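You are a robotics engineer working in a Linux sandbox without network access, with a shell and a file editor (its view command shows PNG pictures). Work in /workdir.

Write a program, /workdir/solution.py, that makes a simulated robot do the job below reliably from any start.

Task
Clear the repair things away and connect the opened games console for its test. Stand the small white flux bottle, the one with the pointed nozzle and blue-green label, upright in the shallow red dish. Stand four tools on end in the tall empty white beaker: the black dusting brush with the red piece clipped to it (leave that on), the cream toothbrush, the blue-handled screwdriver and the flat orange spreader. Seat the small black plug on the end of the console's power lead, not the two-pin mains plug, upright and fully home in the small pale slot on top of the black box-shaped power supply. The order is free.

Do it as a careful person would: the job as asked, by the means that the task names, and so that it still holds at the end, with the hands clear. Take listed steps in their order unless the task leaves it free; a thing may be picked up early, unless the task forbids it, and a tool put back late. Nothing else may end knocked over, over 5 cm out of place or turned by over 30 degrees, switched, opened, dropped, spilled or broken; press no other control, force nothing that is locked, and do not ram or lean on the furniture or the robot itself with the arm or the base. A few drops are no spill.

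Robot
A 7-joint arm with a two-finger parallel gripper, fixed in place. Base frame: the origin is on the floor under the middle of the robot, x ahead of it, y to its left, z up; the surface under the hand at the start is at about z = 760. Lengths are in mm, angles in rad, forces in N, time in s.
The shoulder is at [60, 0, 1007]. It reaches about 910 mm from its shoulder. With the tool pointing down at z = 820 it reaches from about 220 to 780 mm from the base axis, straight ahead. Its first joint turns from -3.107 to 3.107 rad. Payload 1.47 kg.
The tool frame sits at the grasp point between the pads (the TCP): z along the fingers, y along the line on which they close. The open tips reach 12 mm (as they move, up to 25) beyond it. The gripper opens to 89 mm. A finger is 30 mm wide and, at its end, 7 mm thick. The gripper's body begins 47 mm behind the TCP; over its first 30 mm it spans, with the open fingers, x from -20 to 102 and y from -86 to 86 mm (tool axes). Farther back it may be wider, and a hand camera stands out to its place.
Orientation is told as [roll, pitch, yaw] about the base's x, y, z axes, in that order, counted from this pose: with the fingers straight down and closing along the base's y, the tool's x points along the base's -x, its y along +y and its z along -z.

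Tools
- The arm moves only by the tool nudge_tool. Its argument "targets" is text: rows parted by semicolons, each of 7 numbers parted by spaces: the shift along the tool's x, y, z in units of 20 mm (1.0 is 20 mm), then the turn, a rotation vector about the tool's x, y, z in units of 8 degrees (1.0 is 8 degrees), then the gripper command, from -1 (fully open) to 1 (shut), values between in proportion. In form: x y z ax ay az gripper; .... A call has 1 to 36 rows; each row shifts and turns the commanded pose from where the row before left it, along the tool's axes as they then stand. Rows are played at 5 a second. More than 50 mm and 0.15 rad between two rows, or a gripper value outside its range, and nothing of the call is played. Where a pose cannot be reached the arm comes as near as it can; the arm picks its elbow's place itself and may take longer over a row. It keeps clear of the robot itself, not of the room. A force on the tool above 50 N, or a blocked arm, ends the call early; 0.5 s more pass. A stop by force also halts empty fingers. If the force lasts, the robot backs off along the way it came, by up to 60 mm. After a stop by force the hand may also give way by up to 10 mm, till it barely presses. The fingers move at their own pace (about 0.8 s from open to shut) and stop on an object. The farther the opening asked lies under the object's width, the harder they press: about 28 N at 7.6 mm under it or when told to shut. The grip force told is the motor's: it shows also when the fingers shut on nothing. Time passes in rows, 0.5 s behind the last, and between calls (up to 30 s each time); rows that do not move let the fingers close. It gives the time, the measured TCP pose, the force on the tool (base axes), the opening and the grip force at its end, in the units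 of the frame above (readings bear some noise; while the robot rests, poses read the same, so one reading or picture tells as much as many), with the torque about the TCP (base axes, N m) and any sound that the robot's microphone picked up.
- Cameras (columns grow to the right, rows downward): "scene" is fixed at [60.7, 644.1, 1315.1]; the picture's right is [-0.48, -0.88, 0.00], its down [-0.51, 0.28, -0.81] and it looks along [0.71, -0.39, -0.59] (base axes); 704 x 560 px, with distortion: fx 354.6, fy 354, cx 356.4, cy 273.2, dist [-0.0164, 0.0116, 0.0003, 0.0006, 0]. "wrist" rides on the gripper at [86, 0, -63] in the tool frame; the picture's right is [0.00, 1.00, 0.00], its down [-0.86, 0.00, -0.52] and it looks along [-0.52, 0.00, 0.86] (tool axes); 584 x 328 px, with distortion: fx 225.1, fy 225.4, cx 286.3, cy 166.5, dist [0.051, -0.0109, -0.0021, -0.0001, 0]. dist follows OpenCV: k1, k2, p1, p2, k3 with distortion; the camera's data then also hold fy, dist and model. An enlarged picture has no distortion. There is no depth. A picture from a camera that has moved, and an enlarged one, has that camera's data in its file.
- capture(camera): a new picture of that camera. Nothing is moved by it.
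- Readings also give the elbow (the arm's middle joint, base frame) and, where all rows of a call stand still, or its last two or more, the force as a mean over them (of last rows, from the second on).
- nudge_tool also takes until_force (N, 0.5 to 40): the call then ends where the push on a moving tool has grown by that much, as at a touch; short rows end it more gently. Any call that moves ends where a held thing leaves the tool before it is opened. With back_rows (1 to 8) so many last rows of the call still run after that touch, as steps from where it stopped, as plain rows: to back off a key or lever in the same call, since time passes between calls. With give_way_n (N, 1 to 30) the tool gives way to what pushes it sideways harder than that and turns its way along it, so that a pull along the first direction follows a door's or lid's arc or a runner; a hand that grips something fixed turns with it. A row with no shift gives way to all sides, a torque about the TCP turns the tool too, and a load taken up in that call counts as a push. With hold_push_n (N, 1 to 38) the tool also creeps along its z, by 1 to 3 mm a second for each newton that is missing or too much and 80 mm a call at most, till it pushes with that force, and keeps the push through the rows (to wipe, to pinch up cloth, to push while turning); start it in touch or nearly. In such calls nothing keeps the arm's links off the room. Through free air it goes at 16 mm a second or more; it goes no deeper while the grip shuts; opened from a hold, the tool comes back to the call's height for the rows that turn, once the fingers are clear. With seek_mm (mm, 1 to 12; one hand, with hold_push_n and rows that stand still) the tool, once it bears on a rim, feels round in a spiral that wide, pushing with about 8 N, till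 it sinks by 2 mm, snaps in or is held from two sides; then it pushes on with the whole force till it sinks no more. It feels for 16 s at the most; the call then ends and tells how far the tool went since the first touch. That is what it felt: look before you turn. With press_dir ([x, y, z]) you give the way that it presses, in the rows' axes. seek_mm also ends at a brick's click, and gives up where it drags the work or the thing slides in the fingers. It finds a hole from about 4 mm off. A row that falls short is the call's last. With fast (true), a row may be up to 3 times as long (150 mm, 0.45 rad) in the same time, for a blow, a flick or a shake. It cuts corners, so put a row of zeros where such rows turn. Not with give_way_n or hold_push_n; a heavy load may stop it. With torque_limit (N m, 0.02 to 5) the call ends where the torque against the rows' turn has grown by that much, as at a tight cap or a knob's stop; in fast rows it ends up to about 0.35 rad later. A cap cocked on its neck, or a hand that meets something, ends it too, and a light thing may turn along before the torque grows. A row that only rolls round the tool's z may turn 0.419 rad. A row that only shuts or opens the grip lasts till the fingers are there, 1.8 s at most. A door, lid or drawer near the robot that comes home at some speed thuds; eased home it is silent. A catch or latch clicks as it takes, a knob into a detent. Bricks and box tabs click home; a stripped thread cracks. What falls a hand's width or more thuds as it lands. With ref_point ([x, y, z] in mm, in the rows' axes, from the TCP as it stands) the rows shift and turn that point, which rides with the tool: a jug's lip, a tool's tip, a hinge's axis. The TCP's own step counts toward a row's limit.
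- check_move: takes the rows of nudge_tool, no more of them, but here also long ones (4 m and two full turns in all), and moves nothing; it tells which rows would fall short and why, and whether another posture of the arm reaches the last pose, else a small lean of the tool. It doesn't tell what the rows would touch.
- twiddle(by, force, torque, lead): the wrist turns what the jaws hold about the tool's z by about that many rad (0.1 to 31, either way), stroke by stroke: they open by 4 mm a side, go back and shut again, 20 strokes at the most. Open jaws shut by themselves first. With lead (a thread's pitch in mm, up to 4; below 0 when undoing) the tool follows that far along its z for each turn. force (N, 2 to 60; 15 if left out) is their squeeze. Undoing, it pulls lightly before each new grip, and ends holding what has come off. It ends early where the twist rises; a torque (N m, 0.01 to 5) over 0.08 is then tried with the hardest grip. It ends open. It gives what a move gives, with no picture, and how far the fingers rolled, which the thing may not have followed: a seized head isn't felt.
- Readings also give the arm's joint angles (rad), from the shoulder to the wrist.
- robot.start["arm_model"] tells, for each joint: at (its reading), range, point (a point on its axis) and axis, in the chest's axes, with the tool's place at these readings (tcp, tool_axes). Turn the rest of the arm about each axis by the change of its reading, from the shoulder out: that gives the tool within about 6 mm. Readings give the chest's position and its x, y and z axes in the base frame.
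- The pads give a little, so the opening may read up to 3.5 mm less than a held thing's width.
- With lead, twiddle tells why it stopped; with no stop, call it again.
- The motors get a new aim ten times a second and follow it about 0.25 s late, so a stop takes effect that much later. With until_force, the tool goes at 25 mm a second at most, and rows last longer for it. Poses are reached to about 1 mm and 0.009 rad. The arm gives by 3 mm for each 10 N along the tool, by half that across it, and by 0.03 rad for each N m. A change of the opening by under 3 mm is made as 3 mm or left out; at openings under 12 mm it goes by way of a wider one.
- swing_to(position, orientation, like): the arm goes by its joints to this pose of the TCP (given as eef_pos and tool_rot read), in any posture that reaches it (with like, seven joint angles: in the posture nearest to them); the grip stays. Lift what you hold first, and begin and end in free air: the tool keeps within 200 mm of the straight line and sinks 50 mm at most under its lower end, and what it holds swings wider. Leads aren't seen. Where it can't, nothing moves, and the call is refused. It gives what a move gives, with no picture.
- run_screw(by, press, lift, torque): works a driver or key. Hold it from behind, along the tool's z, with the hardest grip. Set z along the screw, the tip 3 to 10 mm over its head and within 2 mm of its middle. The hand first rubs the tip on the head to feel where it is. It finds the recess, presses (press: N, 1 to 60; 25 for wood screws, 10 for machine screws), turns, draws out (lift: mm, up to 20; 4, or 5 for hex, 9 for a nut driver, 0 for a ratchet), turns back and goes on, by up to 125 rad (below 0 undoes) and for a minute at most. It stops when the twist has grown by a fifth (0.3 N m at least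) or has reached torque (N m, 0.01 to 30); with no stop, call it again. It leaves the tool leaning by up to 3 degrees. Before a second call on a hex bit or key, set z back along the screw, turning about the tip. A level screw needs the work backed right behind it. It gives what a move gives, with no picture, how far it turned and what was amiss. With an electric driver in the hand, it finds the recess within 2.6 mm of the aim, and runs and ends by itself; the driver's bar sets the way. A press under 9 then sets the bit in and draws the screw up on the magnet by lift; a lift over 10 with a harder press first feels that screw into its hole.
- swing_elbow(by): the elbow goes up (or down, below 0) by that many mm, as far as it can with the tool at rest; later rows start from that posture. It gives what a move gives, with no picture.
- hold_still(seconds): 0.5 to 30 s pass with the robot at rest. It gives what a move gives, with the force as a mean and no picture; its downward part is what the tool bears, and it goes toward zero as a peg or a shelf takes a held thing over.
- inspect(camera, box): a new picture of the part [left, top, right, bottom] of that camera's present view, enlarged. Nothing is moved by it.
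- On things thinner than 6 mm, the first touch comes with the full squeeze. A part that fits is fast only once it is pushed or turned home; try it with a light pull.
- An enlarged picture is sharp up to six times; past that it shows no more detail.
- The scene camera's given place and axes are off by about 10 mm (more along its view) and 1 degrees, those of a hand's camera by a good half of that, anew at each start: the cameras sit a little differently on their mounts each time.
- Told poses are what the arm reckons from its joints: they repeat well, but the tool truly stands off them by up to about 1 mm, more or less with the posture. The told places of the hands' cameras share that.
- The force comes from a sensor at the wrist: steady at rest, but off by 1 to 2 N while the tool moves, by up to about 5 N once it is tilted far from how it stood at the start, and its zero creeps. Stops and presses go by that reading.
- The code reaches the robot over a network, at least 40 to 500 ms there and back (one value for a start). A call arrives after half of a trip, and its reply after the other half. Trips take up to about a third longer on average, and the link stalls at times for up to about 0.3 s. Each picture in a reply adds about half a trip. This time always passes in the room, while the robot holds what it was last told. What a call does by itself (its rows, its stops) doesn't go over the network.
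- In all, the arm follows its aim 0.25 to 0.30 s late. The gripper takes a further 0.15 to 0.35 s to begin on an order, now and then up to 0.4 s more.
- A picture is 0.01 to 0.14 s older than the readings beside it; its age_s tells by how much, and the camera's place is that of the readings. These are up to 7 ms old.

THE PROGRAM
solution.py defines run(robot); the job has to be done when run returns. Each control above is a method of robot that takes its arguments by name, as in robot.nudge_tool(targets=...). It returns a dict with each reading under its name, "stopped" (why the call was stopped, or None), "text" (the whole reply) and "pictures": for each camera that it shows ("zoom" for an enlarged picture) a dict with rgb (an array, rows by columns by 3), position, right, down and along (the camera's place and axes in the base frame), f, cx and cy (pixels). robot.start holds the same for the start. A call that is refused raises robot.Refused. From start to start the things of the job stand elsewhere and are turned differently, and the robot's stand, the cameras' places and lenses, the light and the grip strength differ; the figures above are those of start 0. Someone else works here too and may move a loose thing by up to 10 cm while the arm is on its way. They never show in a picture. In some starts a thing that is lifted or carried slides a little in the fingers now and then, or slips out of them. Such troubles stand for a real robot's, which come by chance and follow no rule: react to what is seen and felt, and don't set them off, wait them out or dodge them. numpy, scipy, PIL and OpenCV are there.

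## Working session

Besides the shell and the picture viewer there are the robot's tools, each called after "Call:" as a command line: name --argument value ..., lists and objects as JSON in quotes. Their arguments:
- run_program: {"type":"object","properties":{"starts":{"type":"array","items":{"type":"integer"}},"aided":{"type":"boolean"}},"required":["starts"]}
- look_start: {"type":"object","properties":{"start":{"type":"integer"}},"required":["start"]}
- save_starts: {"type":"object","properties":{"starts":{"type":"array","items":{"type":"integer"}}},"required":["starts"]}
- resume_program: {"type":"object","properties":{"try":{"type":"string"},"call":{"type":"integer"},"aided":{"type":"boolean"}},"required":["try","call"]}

Start 0 reads:
time: 0.0
eef_pos: [393.0, 244.6, 1126.0]
tool_rot: [0.0, 0.0, 0.0]
wrist_force: [0.0, 0.0, 0.0]
torque: [0.0, 0.0, 0.0]
finger_gap: 88.9
grip_force: 0.1
joint angles: [0.761, -0.202, -0.11, 1.799, -0.023, 1.545, -2.487]
elbow: [58.0, -10.1, 1305.1]
chest position: [0.0, -0.0, 1007.0]
chest axes: [[1.0, -0.0002, 0.0], [0.0002, 1.0, 0.0], [0.0, 0.0, 1.0]]
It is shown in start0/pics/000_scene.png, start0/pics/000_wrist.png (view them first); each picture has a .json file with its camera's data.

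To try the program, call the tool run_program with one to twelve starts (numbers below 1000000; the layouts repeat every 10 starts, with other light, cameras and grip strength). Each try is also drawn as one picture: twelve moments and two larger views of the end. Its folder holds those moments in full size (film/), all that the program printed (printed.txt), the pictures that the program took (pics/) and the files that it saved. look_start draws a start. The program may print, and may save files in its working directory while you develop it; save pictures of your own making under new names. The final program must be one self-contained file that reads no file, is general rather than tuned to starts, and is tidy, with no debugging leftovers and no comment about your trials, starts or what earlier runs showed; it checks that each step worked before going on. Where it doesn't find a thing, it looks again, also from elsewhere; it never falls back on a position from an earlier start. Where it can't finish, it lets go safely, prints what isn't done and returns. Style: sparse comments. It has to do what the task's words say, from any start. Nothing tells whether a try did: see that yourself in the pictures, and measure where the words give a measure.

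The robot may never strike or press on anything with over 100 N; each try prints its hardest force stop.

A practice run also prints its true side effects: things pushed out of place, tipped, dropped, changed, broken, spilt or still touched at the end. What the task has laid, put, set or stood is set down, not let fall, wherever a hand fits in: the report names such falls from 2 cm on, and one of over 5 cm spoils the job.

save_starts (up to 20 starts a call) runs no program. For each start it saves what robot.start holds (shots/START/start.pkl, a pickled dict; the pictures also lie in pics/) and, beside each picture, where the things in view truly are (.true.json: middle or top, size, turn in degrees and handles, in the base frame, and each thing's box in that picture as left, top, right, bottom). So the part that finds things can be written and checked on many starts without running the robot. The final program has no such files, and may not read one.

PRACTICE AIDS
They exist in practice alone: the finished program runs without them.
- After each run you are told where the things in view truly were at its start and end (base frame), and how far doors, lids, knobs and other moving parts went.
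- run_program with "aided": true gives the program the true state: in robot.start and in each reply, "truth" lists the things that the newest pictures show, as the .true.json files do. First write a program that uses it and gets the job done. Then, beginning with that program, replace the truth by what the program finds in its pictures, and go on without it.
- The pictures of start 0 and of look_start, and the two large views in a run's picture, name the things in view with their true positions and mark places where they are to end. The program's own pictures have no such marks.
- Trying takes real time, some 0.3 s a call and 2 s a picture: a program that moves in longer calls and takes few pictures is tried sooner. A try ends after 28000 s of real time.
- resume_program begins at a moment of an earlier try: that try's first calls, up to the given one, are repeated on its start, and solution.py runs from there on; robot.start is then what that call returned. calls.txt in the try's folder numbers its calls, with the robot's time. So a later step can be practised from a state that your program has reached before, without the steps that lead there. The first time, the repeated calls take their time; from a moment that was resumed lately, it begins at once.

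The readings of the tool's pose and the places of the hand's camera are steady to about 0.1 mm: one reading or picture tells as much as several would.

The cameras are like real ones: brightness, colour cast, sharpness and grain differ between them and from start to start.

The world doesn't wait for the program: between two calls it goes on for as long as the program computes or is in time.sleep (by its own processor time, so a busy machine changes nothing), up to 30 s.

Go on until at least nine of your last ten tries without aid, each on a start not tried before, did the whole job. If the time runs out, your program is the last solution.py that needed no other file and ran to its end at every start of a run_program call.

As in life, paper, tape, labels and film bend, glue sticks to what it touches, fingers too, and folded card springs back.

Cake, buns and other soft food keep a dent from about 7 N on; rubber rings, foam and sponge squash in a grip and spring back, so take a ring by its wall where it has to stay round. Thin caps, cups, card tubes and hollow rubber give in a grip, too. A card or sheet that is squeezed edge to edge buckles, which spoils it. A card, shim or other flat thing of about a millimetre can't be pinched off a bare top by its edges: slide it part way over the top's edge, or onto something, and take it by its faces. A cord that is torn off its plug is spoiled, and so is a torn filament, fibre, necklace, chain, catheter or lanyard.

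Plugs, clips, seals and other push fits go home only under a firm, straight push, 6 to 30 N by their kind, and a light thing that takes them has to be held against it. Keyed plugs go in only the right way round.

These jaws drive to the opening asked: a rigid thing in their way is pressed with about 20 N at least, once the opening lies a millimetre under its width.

```bash
cd /workdir; ls -laR . | head -50; cat start0/pics/*.json; nproc; free -g; python3 -c "import cv2, scipy, numpy; print(cv2.__version__, scipy.__version__, numpy.__version__)"; pip list 2>/dev/null
```

```text
.:
total 16
drwxr-xr-x  4 agent agent 4096 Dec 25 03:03 .
drwxr-xr-x 22 root  root  4096 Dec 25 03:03 ..
drwxr-xr-x  2 agent agent 4096 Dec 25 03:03 pics
drwxr-xr-x  3 agent agent 4096 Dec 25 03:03 start0

./pics:
total 8
drwxr-xr-x 2 agent agent 4096 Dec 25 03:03 .
drwxr-xr-x 4 agent agent 4096 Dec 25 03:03 ..

./start0:
total 12
drwxr-xr-x 3 agent agent 4096 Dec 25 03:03 .
drwxr-xr-x 4 agent agent 4096 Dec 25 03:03 ..
drwxr-xr-x 2 agent agent 4096 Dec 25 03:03 pics

./start0/pics:
total 864
drwxr-xr-x 2 agent agent   4096 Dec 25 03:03 .
drwxr-xr-x 3 agent agent   4096 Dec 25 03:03 ..
-rw-r--r-- 1 agent agent    272 Jan  1  1970 000_scene.json
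-rw-r--r-- 1 agent agent 534955 Jan  1  1970 000_scene.png
-rw-r--r-- 1 agent agent    273 Jan  1  1970 000_wrist.json
-rw-r--r-- 1 agent agent 329497 Jan  1  1970 000_wrist.png
{"position": [60.7, 644.1, 1315.1], "right": [-0.4832, -0.8755, 0.0], "down": [-0.5146, 0.284, -0.809], "along": [0.7083, -0.3909, -0.5878], "f": 354.6, "cx": 356.4, "cy": 273.2, "fy": 354.0, "dist": [-0.0164, 0.0116, 0.0003, 0.0006, 0], "model": "radial", "age_s": 0.029}{"position": [306.0, 244.5, 1189.1], "right": [-0.0002, 1.0, 0.0006], "down": [0.8558, -0.0001, 0.5174], "along": [0.5174, 0.0006, -0.8558], "f": 225.1, "cx": 286.3, "cy": 166.5, "fy": 225.4, "dist": [0.051, -0.0109, -0.0021, -0.0001, 0], "model": "radial", "age_s": 0.023}2
               total        used        free      shared  buff/cache   available
Mem:               3           0           3           0           0           3
Swap:              0           0           0
4.12.0 1.16.1 2.3.5
```

View /workdir/start0/pics/000_scene.png

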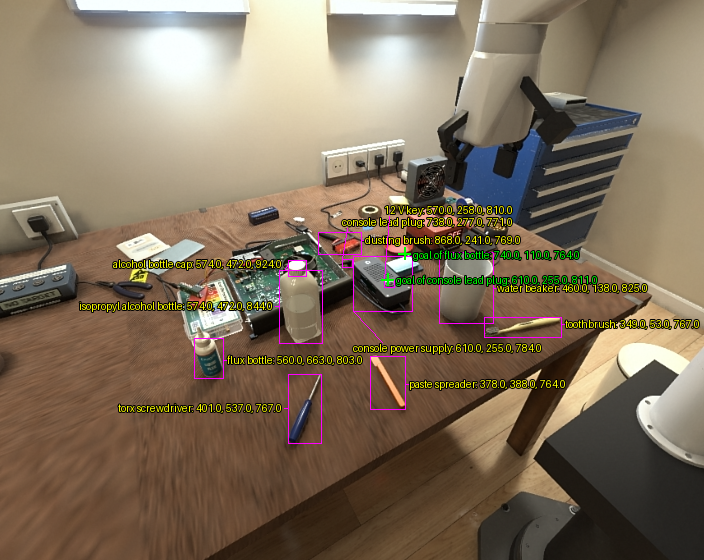

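View /workdir/start0/pics/000_wrist.png

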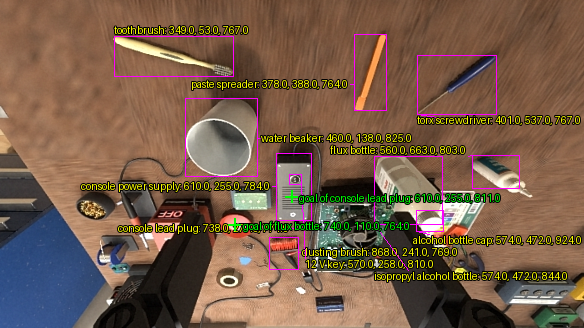

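Call:
save_starts --starts '[0,1,2,3,4,5,6,7,8,9,10,11,12,13,14,15,16,17,18,19]'

```text
shots/0: start.pkl, pics/000_scene.true.json, pics/000_wrist.true.json
shots/1: start.pkl, pics/000_scene.true.json, pics/000_wrist.true.json
shots/2: start.pkl, pics/000_scene.true.json, pics/000_wrist.true.json
shots/3: start.pkl, pics/000_scene.true.json, pics/000_wrist.true.json
shots/4: start.pkl, pics/000_scene.true.json, pics/000_wrist.true.json
shots/5: start.pkl, pics/000_scene.true.json, pics/000_wrist.true.json
shots/6: start.pkl, pics/000_scene.true.json, pics/000_wrist.true.json
shots/7: start.pkl, pics/000_scene.true.json, pics/000_wrist.true.json
shots/8: start.pkl, pics/000_scene.true.json, pics/000_wrist.true.json
shots/9: start.pkl, pics/000_scene.true.json, pics/000_wrist.true.json
shots/10: start.pkl, pics/000_scene.true.json, pics/000_wrist.true.json
shots/11: start.pkl, pics/000_scene.true.json, pics/000_wrist.true.json
shots/12: start.pkl, pics/000_scene.true.json, pics/000_wrist.true.json
shots/13: start.pkl, pics/000_scene.true.json, pics/000_wrist.true.json
shots/14: start.pkl, pics/000_scene.true.json, pics/000_wrist.true.json
shots/15: start.pkl, pics/000_scene.true.json, pics/000_wrist.true.json
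shots/16: start.pkl, pics/000_scene.true.json, pics/000_wrist.true.json
shots/17: start.pkl, pics/000_scene.true.json, pics/000_wrist.true.json
shots/18: start.pkl, pics/000_scene.true.json, pics/000_wrist.true.json
shots/19: start.pkl, pics/000_scene.true.json, pics/000_wrist.true.json
```

```bash
cd /workdir; ls -R shots/0; cat shots/0/pics/000_scene.true.json; echo; cat shots/0/pics/000_wrist.true.json; python3 -c "
import pickle
d=pickle.load(open('shots/0/start.pkl','rb'))
for k,v in d.items():
    if k=='pictures':
        for c,p in v.items(): print(c,{a:(b if a!='rgb' else b.shape) for a,b in p.items()})
    else: print(k,':',v)
"
```

```text
shots/0:
pics
start.pkl

shots/0/pics:
000_scene.json
000_scene.png
000_scene.true.json
000_wrist.json
000_wrist.png
000_wrist.true.json
{"time_s": 0.0, "things": [{"name": "flux bottle", "centre": [560.0, 663.0, 803.0], "size": [35.0, 35.0, 86.0], "yaw": -145.0, "tilt": 0, "foot_top_z": [760.0, 846.0], "box": [194, 338, 223, 378]}, {"name": "screw dish", "top": [740.0, 110.0, 764.0], "size": [51.0, 51.0], "yaw": -90.0}, {"name": "dusting brush", "centre": [868.0, 241.0, 769.0], "size": [77.0, 132.0, 19.0], "yaw": -81.0, "tilt": 0, "foot_top_z": [760.0, 779.0], "box": [318, 232, 361, 254]}, {"name": "water beaker", "centre": [460.0, 138.0, 825.0], "size": [96.0, 94.0, 130.0], "yaw": -8.0, "tilt": 0, "foot_top_z": [760.0, 890.0], "box": [439, 252, 493, 323]}, {"name": "toothbrush", "centre": [349.0, 53.0, 767.0], "size": [189.0, 16.0, 15.0], "yaw": -104.0, "tilt": 0, "foot_top_z": [760.0, 775.0], "box": [484, 317, 561, 337]}, {"name": "torx screwdriver", "centre": [401.0, 537.0, 767.0], "size": [131.0, 17.0, 15.0], "yaw": -45.0, "tilt": 0, "foot_top_z": [760.0, 775.0], "box": [288, 374, 321, 443]}, {"name": "paste spreader",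 "centre": [378.0, 388.0, 764.0], "size": [125.0, 15.0, 9.0], "yaw": -8.0, "tilt": 0, "foot_top_z": [760.0, 769.0], "box": [370, 356, 405, 409]}, {"name": "console lead plug", "centre": [738.0, 277.0, 771.0], "size": [27.0, 11.0, 19.0], "yaw": -89.0, "tilt": 11, "foot_top_z": [759.0, 783.0], "box": [342, 259, 352, 267]}, {"name": "console power supply", "centre": [610.0, 255.0, 784.0], "size": [156.0, 70.0, 48.0], "yaw": 180.0, "tilt": 0, "foot_top_z": [760.0, 808.0], "box": [353, 256, 412, 311]}, {"name": "alcohol bottle cap", "centre": [574.0, 472.0, 924.0], "size": [32.0, 32.0, 16.0], "yaw": -89.0, "tilt": 0, "foot_top_z": [916.0, 932.0], "box": [288, 260, 306, 276]}, {"name": "12 V key", "centre": [570.0, 258.0, 810.0], "handles": [[570.0, 258.0, 811.0]], "moves": "slides", "axis": [0.0, 0.0, -1.0], "now": -0.0, "shut_open": [0.0, 2.0], "box": [384, 280, 394, 287]}, {"name": "isopropyl alcohol bottle", "centre": [574.0, 472.0, 844.0], "size": [62.0, 62.0, 169.0], "yaw": -89.0, "tilt": 0, "foot_top_z": [760.0, 929.0], "box": [279, 270, 322, 343]}]}
{"time_s": 0.0, "things": [{"name": "flux bottle", "centre": [560.0, 663.0, 803.0], "size": [35.0, 35.0, 86.0], "yaw": -145.0, "tilt": 0, "foot_top_z": [760.0, 846.0], "box": [472, 155, 519, 188]}, {"name": "screw dish", "top": [740.0, 110.0, 764.0], "size": [51.0, 51.0], "yaw": -90.0}, {"name": "dusting brush", "centre": [868.0, 241.0, 769.0], "size": [77.0, 132.0, 19.0], "yaw": -81.0, "tilt": 0, "foot_top_z": [760.0, 779.0], "box": [269, 237, 298, 269]}, {"name": "water beaker", "centre": [460.0, 138.0, 825.0], "size": [96.0, 94.0, 130.0], "yaw": -8.0, "tilt": 0, "foot_top_z": [760.0, 890.0], "box": [185, 98, 257, 176]}, {"name": "toothbrush", "centre": [349.0, 53.0, 767.0], "size": [189.0, 16.0, 15.0], "yaw": -104.0, "tilt":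 0, "foot_top_z": [760.0, 775.0], "box": [114, 36, 233, 76]}, {"name": "torx screwdriver", "centre": [401.0, 537.0, 767.0], "size": [131.0, 17.0, 15.0], "yaw": -45.0, "tilt": 0, "foot_top_z": [760.0, 775.0], "box": [417, 55, 496, 114]}, {"name": "paste spreader", "centre": [378.0, 388.0, 764.0], "size": [125.0, 15.0, 9.0], "yaw": -8.0, "tilt": 0, "foot_top_z": [760.0, 769.0], "box": [354, 34, 386, 110]}, {"name": "console lead plug", "centre": [738.0, 277.0, 771.0], "size": [27.0, 11.0, 19.0], "yaw": -89.0, "tilt": 11, "foot_top_z": [759.0, 783.0], "box": [295, 220, 305, 228]}, {"name": "console power supply", "centre": [610.0, 255.0, 784.0], "size": [156.0, 70.0, 48.0], "yaw": 180.0, "tilt": 0, "foot_top_z": [760.0, 808.0], "box": [276, 153, 311, 220]}, {"name": "alcohol bottle cap", "centre": [574.0, 472.0, 924.0], "size": [32.0, 32.0, 16.0], "yaw": -89.0, "tilt": 0, "foot_top_z": [916.0, 932.0], "box": [416, 210, 443, 231]}, {"name": "12 V key", "centre": [570.0, 258.0, 810.0], "handles": [[570.0, 258.0, 811.0]], "moves": "slides", "axis": [0.0, 0.0, -1.0], "now": -0.0, "shut_open": [0.0, 2.0], "box": [289, 174, 301, 184]}, {"name": "isopropyl alcohol bottle", "centre": [574.0, 472.0, 844.0], "size": [62.0, 62.0, 169.0], "yaw": -89.0, "tilt": 0, "foot_top_z": [760.0, 929.0], "box": [374, 156, 442, 224]}]}stopped : None
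text : time: 0.0
eef_pos: [393.0, 244.6, 1126.0]
tool_rot: [0.0, 0.0, 0.0]
wrist_force: [0.0, 0.0, 0.0]
torque: [0.0, 0.0, 0.0]
finger_gap: 88.9
grip_force: 0.1
joint angles: [0.761, -0.202, -0.11, 1.799, -0.023, 1.545, -2.487]
elbow: [58.0, -10.1, 1305.1]
chest position: [0.0, -0.0, 1007.0]
chest axes: [[1.0, -0.0002, 0.0], [0.0002, 1.0, 0.0], [0.0, 0.0, 1.0]]
time : 0.0
eef_pos : [393.0, 244.6, 1126.0]
tool_rot : [0.0, 0.0, 0.0]
wrist_force : [0.0, 0.0, 0.0]
torque : [0.0, 0.0, 0.0]
finger_gap : 88.9
grip_force : 0.1
joint angles : [0.761, -0.202, -0.11, 1.799, -0.023, 1.545, -2.487]
elbow : [58.0, -10.1, 1305.1]
chest position : [0.0, -0.0, 1007.0]
chest axes : [[1.0, -0.0002, 0.0], [0.0002, 1.0, 0.0], [0.0, 0.0, 1.0]]
scene {'position': array([  60.7,  644.1, 1315.1]), 'right': array([-0.4832, -0.8755,  0.    ]), 'down': array([-0.5146,  0.284 , -0.809 ]), 'along': array([ 0.7083, -0.3909, -0.5878]), 'f': 354.6, 'cx': 356.4, 'cy': 273.2, 'fy': 354.0, 'dist': array([-0.0164,  0.0116,  0.0003,  0.0006,  0.    ]), 'model': 'radial', 'age_s': 0.029, 'rgb': (560, 704, 3)}
wrist {'position': array([ 306. ,  244.5, 1189.1]), 'right': array([-2.e-04,  1.e+00,  6.e-04]), 'down': array([ 8.558e-01, -1.000e-04,  5.174e-01]), 'along': array([ 5.174e-01,  6.000e-04, -8.558e-01]), 'f': 225.1, 'cx': 286.3, 'cy': 166.5, 'fy': 225.4, 'dist': array([ 0.051 , -0.0109, -0.0021, -0.0001,  0.    ]), 'model': 'radial', 'age_s': 0.023, 'rgb': (328, 584, 3)}
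arm_model : {'at': [0.76061, -0.20316, -0.10926, 1.79926, -0.02182, 1.54479, -2.48779], 'range': [[-3.05433, 3.05433], [-2.02458, 2.05949], [-3.05433, 3.05433], [-0.05236, 3.15905], [-3.05433, 3.05433], [-1.65806, 3.10669], [-3.05433, 3.05433]], 'point': [[60.0, 0.0, 0.0], [60.0, 0.0, 0.0], [17.2, -40.8, 287.0], [58.1, -9.7, 297.5], [332.5, 198.5, 365.9], [332.5, 198.5, 365.9], [392.8, 244.7, 268.8]], 'axis': [[0.0, 0.0, 1.0], [-0.6893, 0.7245, 0.0], [-0.1462, -0.1391, 0.9794], [-0.6078, 0.7938, 0.022], [0.7934, 0.6082, -0.0265], [-0.6084, 0.7936, 0.0001], [-0.0005, -0.0002, -1.0]], 'slides': [False, False, False, False, False, False, False], 'tcp': [392.7, 244.7, 119.0], 'tool_axes': [[-1.0, -0.0002, 0.0005], [-0.0002, 1.0, -0.0002], [-0.0005, -0.0002, -1.0]]}
```

```bash
cd /workdir; mkdir -p dev v; cat > dev/tab.py <<'E'
import json,pickle,glob
for s in range(20):
    d=pickle.load(open(f'shots/{s}/start.pkl','rb'))
    T={}
    for c in('scene','wrist'):
        for t in json.load(open(f'shots/{s}/pics/000_{c}.true.json'))['things']: T[t['name']]=t
    print('==',s,d['eef_pos'],d['tool_rot'],d['pictures']['scene']['position'],d['pictures']['scene']['along'],d['chest position'],d['joint angles'])
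    if s<11:
      for n,t in T.items(): print('   ',n,t.get('centre',t.get('top')),t.get('size'),t.get('yaw'),t.get('tilt'),t.get('foot_top_z'))
E
python3 dev/tab.py
python3 - <<'E'
import pickle,numpy as np,cv2
for k in range(0,10,4):
    rows=[]
    ims=[pickle.load(open(f'/workdir/shots/{s}/start.pkl','rb'))['pictures']['scene']['rgb'] for s in range(k,k+4)]
    im=np.vstack([np.hstack(ims[:2]),np.hstack(ims[2:])])
    cv2.imwrite(f'/workdir/v/sc{k}.png',im[...,::-1])
ims=[pickle.load(open(f'/workdir/shots/{s}/start.pkl','rb'))['pictures']['wrist']['rgb'] for s in range(12)]
cv2.imwrite('/workdir/v/wr.png',np.vstack([np.hstack(ims[i:i+3]) for i in range(0,12,3)])[...,::-1])
E
```

```text
== 0 [393.0, 244.6, 1126.0] [0.0, 0.0, 0.0] [  60.7  644.1 1315.1] [ 0.7083 -0.3909 -0.5878] [0.0, -0.0, 1007.0] [0.761, -0.202, -0.11, 1.799, -0.023, 1.545, -2.487]
    flux bottle [560.0, 663.0, 803.0] [35.0, 35.0, 86.0] -145.0 0 [760.0, 846.0]
    screw dish [740.0, 110.0, 764.0] [51.0, 51.0] -90.0 None None
    dusting brush [868.0, 241.0, 769.0] [77.0, 132.0, 19.0] -81.0 0 [760.0, 779.0]
    water beaker [460.0, 138.0, 825.0] [96.0, 94.0, 130.0] -8.0 0 [760.0, 890.0]
    toothbrush [349.0, 53.0, 767.0] [189.0, 16.0, 15.0] -104.0 0 [760.0, 775.0]
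    torx screwdriver [401.0, 537.0, 767.0] [131.0, 17.0, 15.0] -45.0 0 [760.0, 775.0]
    paste spreader [378.0, 388.0, 764.0] [125.0, 15.0, 9.0] -8.0 0 [760.0, 769.0]
    console lead plug [738.0, 277.0, 771.0] [27.0, 11.0, 19.0] -89.0 11 [759.0, 783.0]
    console power supply [610.0, 255.0, 784.0] [156.0, 70.0, 48.0] 180.0 0 [760.0, 808.0]
    alcohol bottle cap [574.0, 472.0, 924.0] [32.0, 32.0, 16.0] -89.0 0 [916.0, 932.0]
    12 V key [570.0, 258.0, 810.0] None None None None
    isopropyl alcohol bottle [574.0, 472.0, 844.0] [62.0, 62.0, 169.0] -89.0 0 [760.0, 929.0]
== 1 [375.7, 110.5, 1103.1] [0.0, 0.0, 0.0] [ 397.   639.9 1313.2] [-0.1966 -0.6701 -0.7158] [-0.1, -0.0, 1007.0] [1.288, -0.656, -0.641, 2.084, -0.374, 1.609, -2.402]
    flux bottle [543.0, 535.0, 803.0] [35.0, 35.0, 86.0] -104.0 0 [760.0, 846.0]
    screw dish [690.0, -90.0, 764.0] [51.0, 51.0] -90.0 None None
    dusting brush [818.0, 41.0, 769.0] [77.0, 132.0, 19.0] -81.0 0 [760.0, 779.0]
    water beaker [402.0, -281.0, 825.0] [96.0, 94.0, 130.0] 127.0 0 [760.0, 890.0]
    toothbrush [318.0, 20.0, 767.0] [189.0, 16.0, 15.0] 154.0 0 [760.0, 775.0]
    torx screwdriver [447.0, 290.0, 767.0] [131.0, 17.0, 15.0] -109.0 0 [760.0, 775.0]
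    paste spreader [394.0, -136.0, 764.0] [125.0, 15.0, 9.0] 18.0 0 [760.0, 769.0]
    console lead plug [688.0, 77.0, 771.0] [27.0, 11.0, 19.0] -89.0 11 [759.0, 783.0]
    console power supply [560.0, 55.0, 784.0] [156.0, 70.0, 48.0] 180.0 0 [760.0, 808.0]
    alcohol bottle cap [524.0, 272.0, 924.0] [32.0, 32.0, 16.0] -89.0 0 [916.0, 932.0]
    12 V key [520.0, 58.0, 810.0] None None None None
    isopropyl alcohol bottle [524.0, 272.0, 844.0] [62.0, 62.0, 169.0] -89.0 0 [760.0, 929.0]
    console front cover [580.0, 251.0, 785.0] [257.0, 60.0, 50.0] -90.0 0 [760.0, 810.0]
    cooling fan rotor [675.0, 213.0, 813.0] None None None None
    practice board [605.0, -45.0, 770.0] [96.0, 64.0, 20.0] -90.0 0 [760.0, 780.0]
== 2 [347.4, 278.9, 1207.4] [-0.002, 0.002, 0.0] [  58.1  495.  1472.2] [ 0.5322 -0.3319 -0.7789] [0.0, -0.0, 1007.2] [0.766, -0.154, 0.003, 1.506, 0.0, 1.791, -2.37]
    flux bottle [373.0, 487.0, 803.0] [35.0, 35.0, 86.0] -122.0 0 [760.0, 846.0]
    screw dish [740.0, 60.0, 764.0] [51.0, 51.0] -90.0 None None
    dusting brush [868.0, 191.0, 769.0] [77.0, 132.0, 19.0] -81.0 0 [760.0, 779.0]
    water beaker [358.0, -92.0, 825.0] [96.0, 94.0, 130.0] -53.0 0 [760.0, 890.0]
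    toothbrush [410.0, 155.0, 767.0] [189.0, 16.0, 15.0] -90.0 0 [760.0, 775.0]
    torx screwdriver [373.0, 607.0, 767.0] [131.0, 17.0, 15.0] 110.0 0 [760.0, 775.0]
    paste spreader [301.0, 346.0, 764.0] [125.0, 15.0, 9.0] -87.0 0 [760.0, 769.0]
    console lead plug [738.0, 227.0, 771.0] [27.0, 11.0, 19.0] -89.0 11 [759.0, 783.0]
    console power supply [610.0, 205.0, 784.0] [156.0, 70.0, 48.0] 180.0 0 [760.0, 808.0]
    alcohol bottle cap [574.0, 422.0, 924.0] [32.0, 32.0, 16.0] -89.0 0 [916.0, 932.0]
    flux bottle nozzle cap [373.0, 487.0, 857.0] [27.0, 27.0, 39.0] -122.0 0 [838.0, 877.0]
== 3 [374.1, 67.2, 1114.5] [0.0, 0.0, 0.0] [ 225.5  642.4 1312.1] [ 0.365  -0.5035 -0.7831] [-0.0, -0.0, 1007.0] [1.211, -0.716, -0.634, 2.073, -0.401, 1.672, -2.478]
    flux bottle [442.0, 741.0, 803.0] [35.0, 35.0, 86.0] -156.0 0 [760.0, 846.0]
    screw dish [690.0, 110.0, 764.0] [51.0, 51.0] -90.0 None None
    dusting brush [818.0, 241.0, 769.0] [77.0, 132.0, 19.0] -81.0 0 [760.0, 779.0]
    water beaker [364.0, -119.0, 825.0] [96.0, 94.0, 130.0] -103.0 0 [760.0, 890.0]
    toothbrush [366.0, 493.0, 767.0] [189.0, 16.0, 15.0] 37.0 0 [760.0, 775.0]
    torx screwdriver [406.0, 348.0, 767.0] [131.0, 17.0, 15.0] -75.0 0 [760.0, 775.0]
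    paste spreader [289.0, 133.0, 764.0] [125.0, 15.0, 9.0] -111.0 0 [760.0, 769.0]
    console lead plug [688.0, 277.0, 771.0] [27.0, 11.0, 19.0] -89.0 11 [759.0, 783.0]
    console power supply [560.0, 255.0, 784.0] [156.0, 70.0, 48.0] 180.0 0 [760.0, 808.0]
    soldering station power key [640.0, 28.0, 846.0] None None None None
    soldering iron lead [530.0, -6.0, 769.0] None None None None
    12 V key [520.0, 258.0, 810.0] None None None None
    temperature dial [682.0, -24.0, 853.0] None None None None
    practice board [605.0, 155.0, 770.0] [96.0, 64.0, 20.0] -90.0 0 [760.0, 780.0]
    soldering station [670.0, 0.0, 802.0] [110.0, 125.0, 84.0] -90.0 0 [760.0, 844.0]
== 4 [390.4, -28.1, 1181.7] [-0.002, 0.0, 0.0] [  61.2  644.1 1315.8] [ 0.7408 -0.3895 -0.5473] [-0.1, 0.1, 1006.9] [1.175, -0.695, -0.714, 1.789, -0.457, 1.883, -2.704]
    flux bottle [505.0, 557.0, 803.0] [35.0, 35.0, 86.0] 111.0 0 [760.0, 846.0]
    screw dish [690.0, 110.0, 764.0] [51.0, 51.0] -90.0 None None
    dusting brush [818.0, 241.0, 769.0] [77.0, 132.0, 19.0] -81.0 0 [760.0, 779.0]
    water beaker [371.0, 43.0, 825.0] [96.0, 94.0, 130.0] 10.0 0 [760.0, 890.0]
    toothbrush [309.0, 340.0, 767.0] [189.0, 16.0, 15.0] 162.0 0 [760.0, 775.0]
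    torx screwdriver [420.0, 539.0, 767.0] [131.0, 17.0, 15.0] -53.0 0 [760.0, 775.0]
    paste spreader [257.0, 131.0, 764.0] [125.0, 15.0, 9.0] 79.0 0 [760.0, 769.0]
    console lead plug [688.0, 277.0, 771.0] [27.0, 11.0, 19.0] -89.0 11 [759.0, 783.0]
    console power supply [560.0, 255.0, 784.0] [156.0, 70.0, 48.0] 180.0 0 [760.0, 808.0]
    soldering station power key [640.0, 28.0, 846.0] None None None None
    soldering iron lead [530.0, -6.0, 769.0] None None None None
    temperature dial [682.0, -24.0, 853.0] None None None None
== 5 [99.3, 427.1, 1201.5] [0.0, 0.0, 0.0] [ 397.9  644.3 1470.2] [-0.1442 -0.3788 -0.9142] [-0.1, -0.1, 1007.0] [1.471, -0.065, 0.007, 1.431, 0.0, 1.777, -1.662]
    flux bottle [425.0, 401.0, 803.0] [35.0, 35.0, 86.0] 120.0 0 [760.0, 846.0]
    screw dish [690.0, 160.0, 764.0] [51.0, 51.0] -90.0 None None
    dusting brush [818.0, 291.0, 769.0] [77.0, 132.0, 19.0] -81.0 0 [760.0, 779.0]
    water beaker [329.0, -84.0, 825.0] [96.0, 94.0, 130.0] 106.0 0 [760.0, 890.0]
    toothbrush [313.0, 612.0, 767.0] [189.0, 16.0, 15.0] 141.0 0 [760.0, 775.0]
    torx screwdriver [381.0, 760.0, 767.0] [131.0, 17.0, 15.0] 145.0 0 [760.0, 775.0]
    paste spreader [298.0, 420.0, 764.0] [125.0, 15.0, 9.0] -122.0 0 [760.0, 769.0]
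    console lead plug [688.0, 327.0, 771.0] [27.0, 11.0, 19.0] -89.0 11 [759.0, 783.0]
    console power supply [560.0, 305.0, 784.0] [156.0, 70.0, 48.0] 180.0 0 [760.0, 808.0]
== 6 [318.0, 335.7, 1141.7] [-0.003, 0.0, -0.002] [ 400.3  642.8 1310.7] [ 0.0193 -0.4739 -0.8803] [-0.1, -0.0, 1006.9] [0.888, -0.152, 0.026, 1.703, 0.002, 1.593, -2.227]
    flux bottle [375.0, 545.0, 803.0] [35.0, 35.0, 86.0] 111.0 0 [760.0, 846.0]
    screw dish [690.0, 160.0, 764.0] [51.0, 51.0] -90.0 None None
    dusting brush [818.0, 291.0, 769.0] [77.0, 132.0, 19.0] -81.0 0 [760.0, 779.0]
    water beaker [390.0, -61.0, 825.0] [96.0, 94.0, 130.0] 47.0 0 [760.0, 890.0]
    toothbrush [285.0, 356.0, 767.0] [189.0, 16.0, 15.0] 155.0 0 [760.0, 775.0]
    torx screwdriver [335.0, 715.0, 767.0] [131.0, 17.0, 15.0] 142.0 0 [760.0, 775.0]
    paste spreader [411.0, 202.0, 764.0] [125.0, 15.0, 9.0] 79.0 0 [760.0, 769.0]
    console lead plug [688.0, 327.0, 771.0] [27.0, 11.0, 19.0] -89.0 11 [759.0, 783.0]
    console power supply [560.0, 305.0, 784.0] [156.0, 70.0, 48.0] 180.0 0 [760.0, 808.0]
    alcohol bottle cap [524.0, 522.0, 924.0] [32.0, 32.0, 16.0] -89.0 0 [916.0, 932.0]
    flux bottle nozzle cap [375.0, 545.0, 857.0] [27.0, 27.0, 39.0] 111.0 0 [838.0, 877.0]
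    12 V key [520.0, 308.0, 810.0] None None None None
    isopropyl alcohol bottle [524.0, 522.0, 844.0] [62.0, 62.0, 169.0] -89.0 0 [760.0, 929.0]
== 7 [345.5, 236.8, 1195.6] [0.0, 0.0, 0.0] [  60.   497.  1473.1] [ 0.6606 -0.1982 -0.7241] [0.1, -0.2, 1007.0] [0.764, -0.271, -0.056, 1.656, -0.016, 1.756, -2.433]
    flux bottle [420.0, 344.0, 803.0] [35.0, 35.0, 86.0] -152.0 0 [760.0, 846.0]
    screw dish [690.0, 60.0, 764.0] [51.0, 51.0] -90.0 None None
    dusting brush [818.0, 191.0, 769.0] [77.0, 132.0, 19.0] -81.0 0 [760.0, 779.0]
    water beaker [394.0, -167.0, 825.0] [96.0, 94.0, 130.0] 83.0 0 [760.0, 890.0]
    toothbrush [339.0, 367.0, 767.0] [189.0, 16.0, 15.0] 105.0 0 [760.0, 775.0]
    torx screwdriver [368.0, 595.0, 767.0] [131.0, 17.0, 15.0] -123.0 0 [760.0, 775.0]
    paste spreader [400.0, 184.0, 764.0] [125.0, 15.0, 9.0] -92.0 0 [760.0, 769.0]
    console lead plug [688.0, 227.0, 771.0] [27.0, 11.0, 19.0] -89.0 11 [759.0, 783.0]
    console power supply [560.0, 205.0, 784.0] [156.0, 70.0, 48.0] 180.0 0 [760.0, 808.0]
    flux bottle nozzle cap [420.0, 344.0, 857.0] [27.0, 27.0, 39.0] -152.0 0 [838.0, 877.0]
    alcohol bottle cap [524.0, 422.0, 924.0] [32.0, 32.0, 16.0] -89.0 0 [916.0, 932.0]
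    12 V key [520.0, 208.0, 810.0] None None None None
    isopropyl alcohol bottle [524.0, 422.0, 844.0] [62.0, 62.0, 169.0] -89.0 0 [760.0, 929.0]
== 8 [285.1, 228.7, 1190.0] [-0.002, 0.002, 0.0] [  58.8  495.4 1472.6] [ 0.5846 -0.3076 -0.7507] [0.2, -0.1, 1007.0] [0.801, -0.435, -0.005, 1.81, -0.002, 1.768, -2.347]
    flux bottle [394.0, 472.0, 803.0] [35.0, 35.0, 86.0] -59.0 0 [760.0, 846.0]
    screw dish [690.0, 110.0, 764.0] [51.0, 51.0] -90.0 None None
    dusting brush [818.0, 241.0, 769.0] [77.0, 132.0, 19.0] -81.0 0 [760.0, 779.0]
    water beaker [298.0, -4.0, 825.0] [96.0, 94.0, 130.0] -169.0 0 [760.0, 890.0]
    toothbrush [286.0, 418.0, 767.0] [189.0, 16.0, 15.0] 110.0 0 [760.0, 775.0]
    torx screwdriver [443.0, 699.0, 767.0] [131.0, 17.0, 15.0] 49.0 0 [760.0, 775.0]
    paste spreader [331.0, 239.0, 764.0] [125.0, 15.0, 9.0] -146.0 0 [760.0, 769.0]
    console lead plug [688.0, 277.0, 771.0] [27.0, 11.0, 19.0] -89.0 11 [759.0, 783.0]
    console power supply [560.0, 255.0, 784.0] [156.0, 70.0, 48.0] 180.0 0 [760.0, 808.0]
    alcohol bottle cap [524.0, 472.0, 924.0] [32.0, 32.0, 16.0] -88.0 0 [916.0, 932.0]
    flux bottle nozzle cap [394.0, 472.0, 857.0] [27.0, 27.0, 39.0] -59.0 0 [838.0, 877.0]
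    12 V key [520.0, 258.0, 810.0] None None None None
== 9 [395.4, 173.2, 1138.3] [0.0, 0.001, 0.0] [  57.5  643.3 1472.7] [ 0.4948 -0.4448 -0.7465] [0.1, -0.0, 1007.0] [1.285, -0.403, -0.613, 1.857, -0.227, 1.62, -2.442]
    flux bottle [357.0, 640.0, 803.0] [35.0, 35.0, 86.0] 113.0 0 [760.0, 846.0]
    screw dish [690.0, 60.0, 764.0] [51.0, 51.0] -90.0 None None
    dusting brush [818.0, 191.0, 769.0] [77.0, 132.0, 19.0] -81.0 0 [760.0, 779.0]
    water beaker [354.0, -125.0, 825.0] [96.0, 94.0, 130.0] -86.0 0 [760.0, 890.0]
    toothbrush [268.0, 211.0, 767.0] [189.0, 16.0, 15.0] -122.0 0 [760.0, 775.0]
    torx screwdriver [419.0, 496.0, 767.0] [131.0, 17.0, 15.0] 132.0 0 [760.0, 775.0]
    paste spreader [308.0, 372.0, 764.0] [125.0, 15.0, 9.0] 79.0 0 [760.0, 769.0]
    console lead plug [688.0, 227.0, 771.0] [27.0, 11.0, 19.0] -89.0 11 [759.0, 783.0]
    console power supply [560.0, 205.0, 784.0] [156.0, 70.0, 48.0] 180.0 0 [760.0, 808.0]
    alcohol bottle cap [524.0, 422.0, 924.0] [32.0, 32.0, 16.0] -89.0 0 [916.0, 932.0]
    12 V key [520.0, 208.0, 810.0] None None None None
    isopropyl alcohol bottle [524.0, 422.0, 844.0] [62.0, 62.0, 169.0] -89.0 0 [760.0, 929.0]
    soldering station power key [640.0, -22.0, 846.0] None None None None
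    practice board [605.0, 105.0, 770.0] [96.0, 64.0, 20.0] -90.0 0 [760.0, 780.0]
== 10 [384.1, 78.4, 1185.9] [0.0, 0.0, 0.0] [ 225.2  640.  1314. ] [ 0.3475 -0.6637 -0.6624] [0.2, 0.1, 1007.0] [1.415, -0.639, -0.695, 1.773, -0.41, 1.862, -2.44]
    flux bottle [560.0, 663.0, 803.0] [35.0, 35.0, 86.0] -145.0 0 [760.0, 846.0]
    screw dish [740.0, 110.0, 764.0] [51.0, 51.0] -90.0 None None
    dusting brush [868.0, 241.0, 769.0] [77.0, 132.0, 19.0] -81.0 0 [760.0, 779.0]
    water beaker [460.0, 138.0, 825.0] [96.0, 94.0, 130.0] -8.0 0 [760.0, 890.0]
    toothbrush [349.0, 53.0, 767.0] [189.0, 16.0, 15.0] -104.0 0 [760.0, 775.0]
    torx screwdriver [401.0, 537.0, 767.0] [131.0, 17.0, 15.0] -45.0 0 [760.0, 775.0]
    paste spreader [378.0, 388.0, 764.0] [125.0, 15.0, 9.0] -8.0 0 [760.0, 769.0]
    console lead plug [738.0, 277.0, 771.0] [27.0, 11.0, 19.0] -89.0 11 [759.0, 783.0]
    console power supply [610.0, 255.0, 784.0] [156.0, 70.0, 48.0] 180.0 0 [760.0, 808.0]
== 11 [293.2, 129.7, 1206.1] [0.0, 0.0, -0.001] [ 224.9  638.9 1315.1] [ 0.3237 -0.7366 -0.5938] [0.1, 0.0, 1006.9] [1.061, -0.623, -0.297, 1.854, -0.18, 1.885, -2.379]
== 12 [370.0, 219.8, 1121.3] [0.0, 0.0, 0.0] [ 220.2  641.9 1471.2] [ 0.0072 -0.5348 -0.8449] [0.1, -0.1, 1007.1] [0.934, -0.328, -0.255, 1.918, -0.08, 1.541, -2.445]
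== 13 [166.7, 326.4, 1152.8] [0.0, 0.0, 0.0] [ 397.7  644.6 1470.1] [-0.1533 -0.3596 -0.9204] [0.0, -0.1, 1007.0] [1.199, -0.41, 0.04, 1.904, 0.017, 1.646, -1.904]
== 14 [394.2, 236.9, 1205.2] [-0.002, 0.0, 0.003] [  60.2  496.7 1473.4] [ 0.6771 -0.2224 -0.7015] [0.0, -0.1, 1007.2] [0.637, -0.126, -0.017, 1.484, -0.003, 1.785, -2.527]
== 15 [441.6, 174.7, 1140.3] [0.0, 0.0, 0.0] [ 403.9  496.2 1469.9] [ 0.2648 -0.2495 -0.9315] [-0.1, 0.0, 1006.8] [1.279, -0.237, -0.721, 1.723, -0.155, 1.599, -2.573]
== 16 [391.3, 0.6, 1113.8] [-0.002, 0.0, -0.001] [  59.8  498.8 1472.5] [ 0.646  -0.0792 -0.7592] [0.1, 0.0, 1006.9] [1.22, -0.798, -0.738, 2.037, -0.511, 1.731, -2.574]
== 17 [383.5, 314.7, 1178.8] [0.0, 0.0, 0.0] [  53.8  641.7 1472. ] [ 0.2517 -0.5526 -0.7945] [0.1, 0.1, 1006.8] [0.74, -0.019, 0.031, 1.449, 0.002, 1.712, -2.37]
== 18 [404.1, -5.0, 1198.3] [0.0, 0.0, 0.0] [ 226.3  493.5 1471.9] [ 0.4178 -0.4284 -0.8012] [-0.0, -0.0, 1007.0] [1.464, -0.74, -0.787, 1.674, -0.548, 1.979, -2.553]
== 19 [417.7, 61.3, 1124.6] [0.0, 0.0, 0.0] [ 404.6  494.9 1470.6] [ 0.3046 -0.3369 -0.8909] [-0.0, 0.1, 1006.9] [1.141, -0.532, -0.689, 1.941, -0.33, 1.623, -2.635]
```

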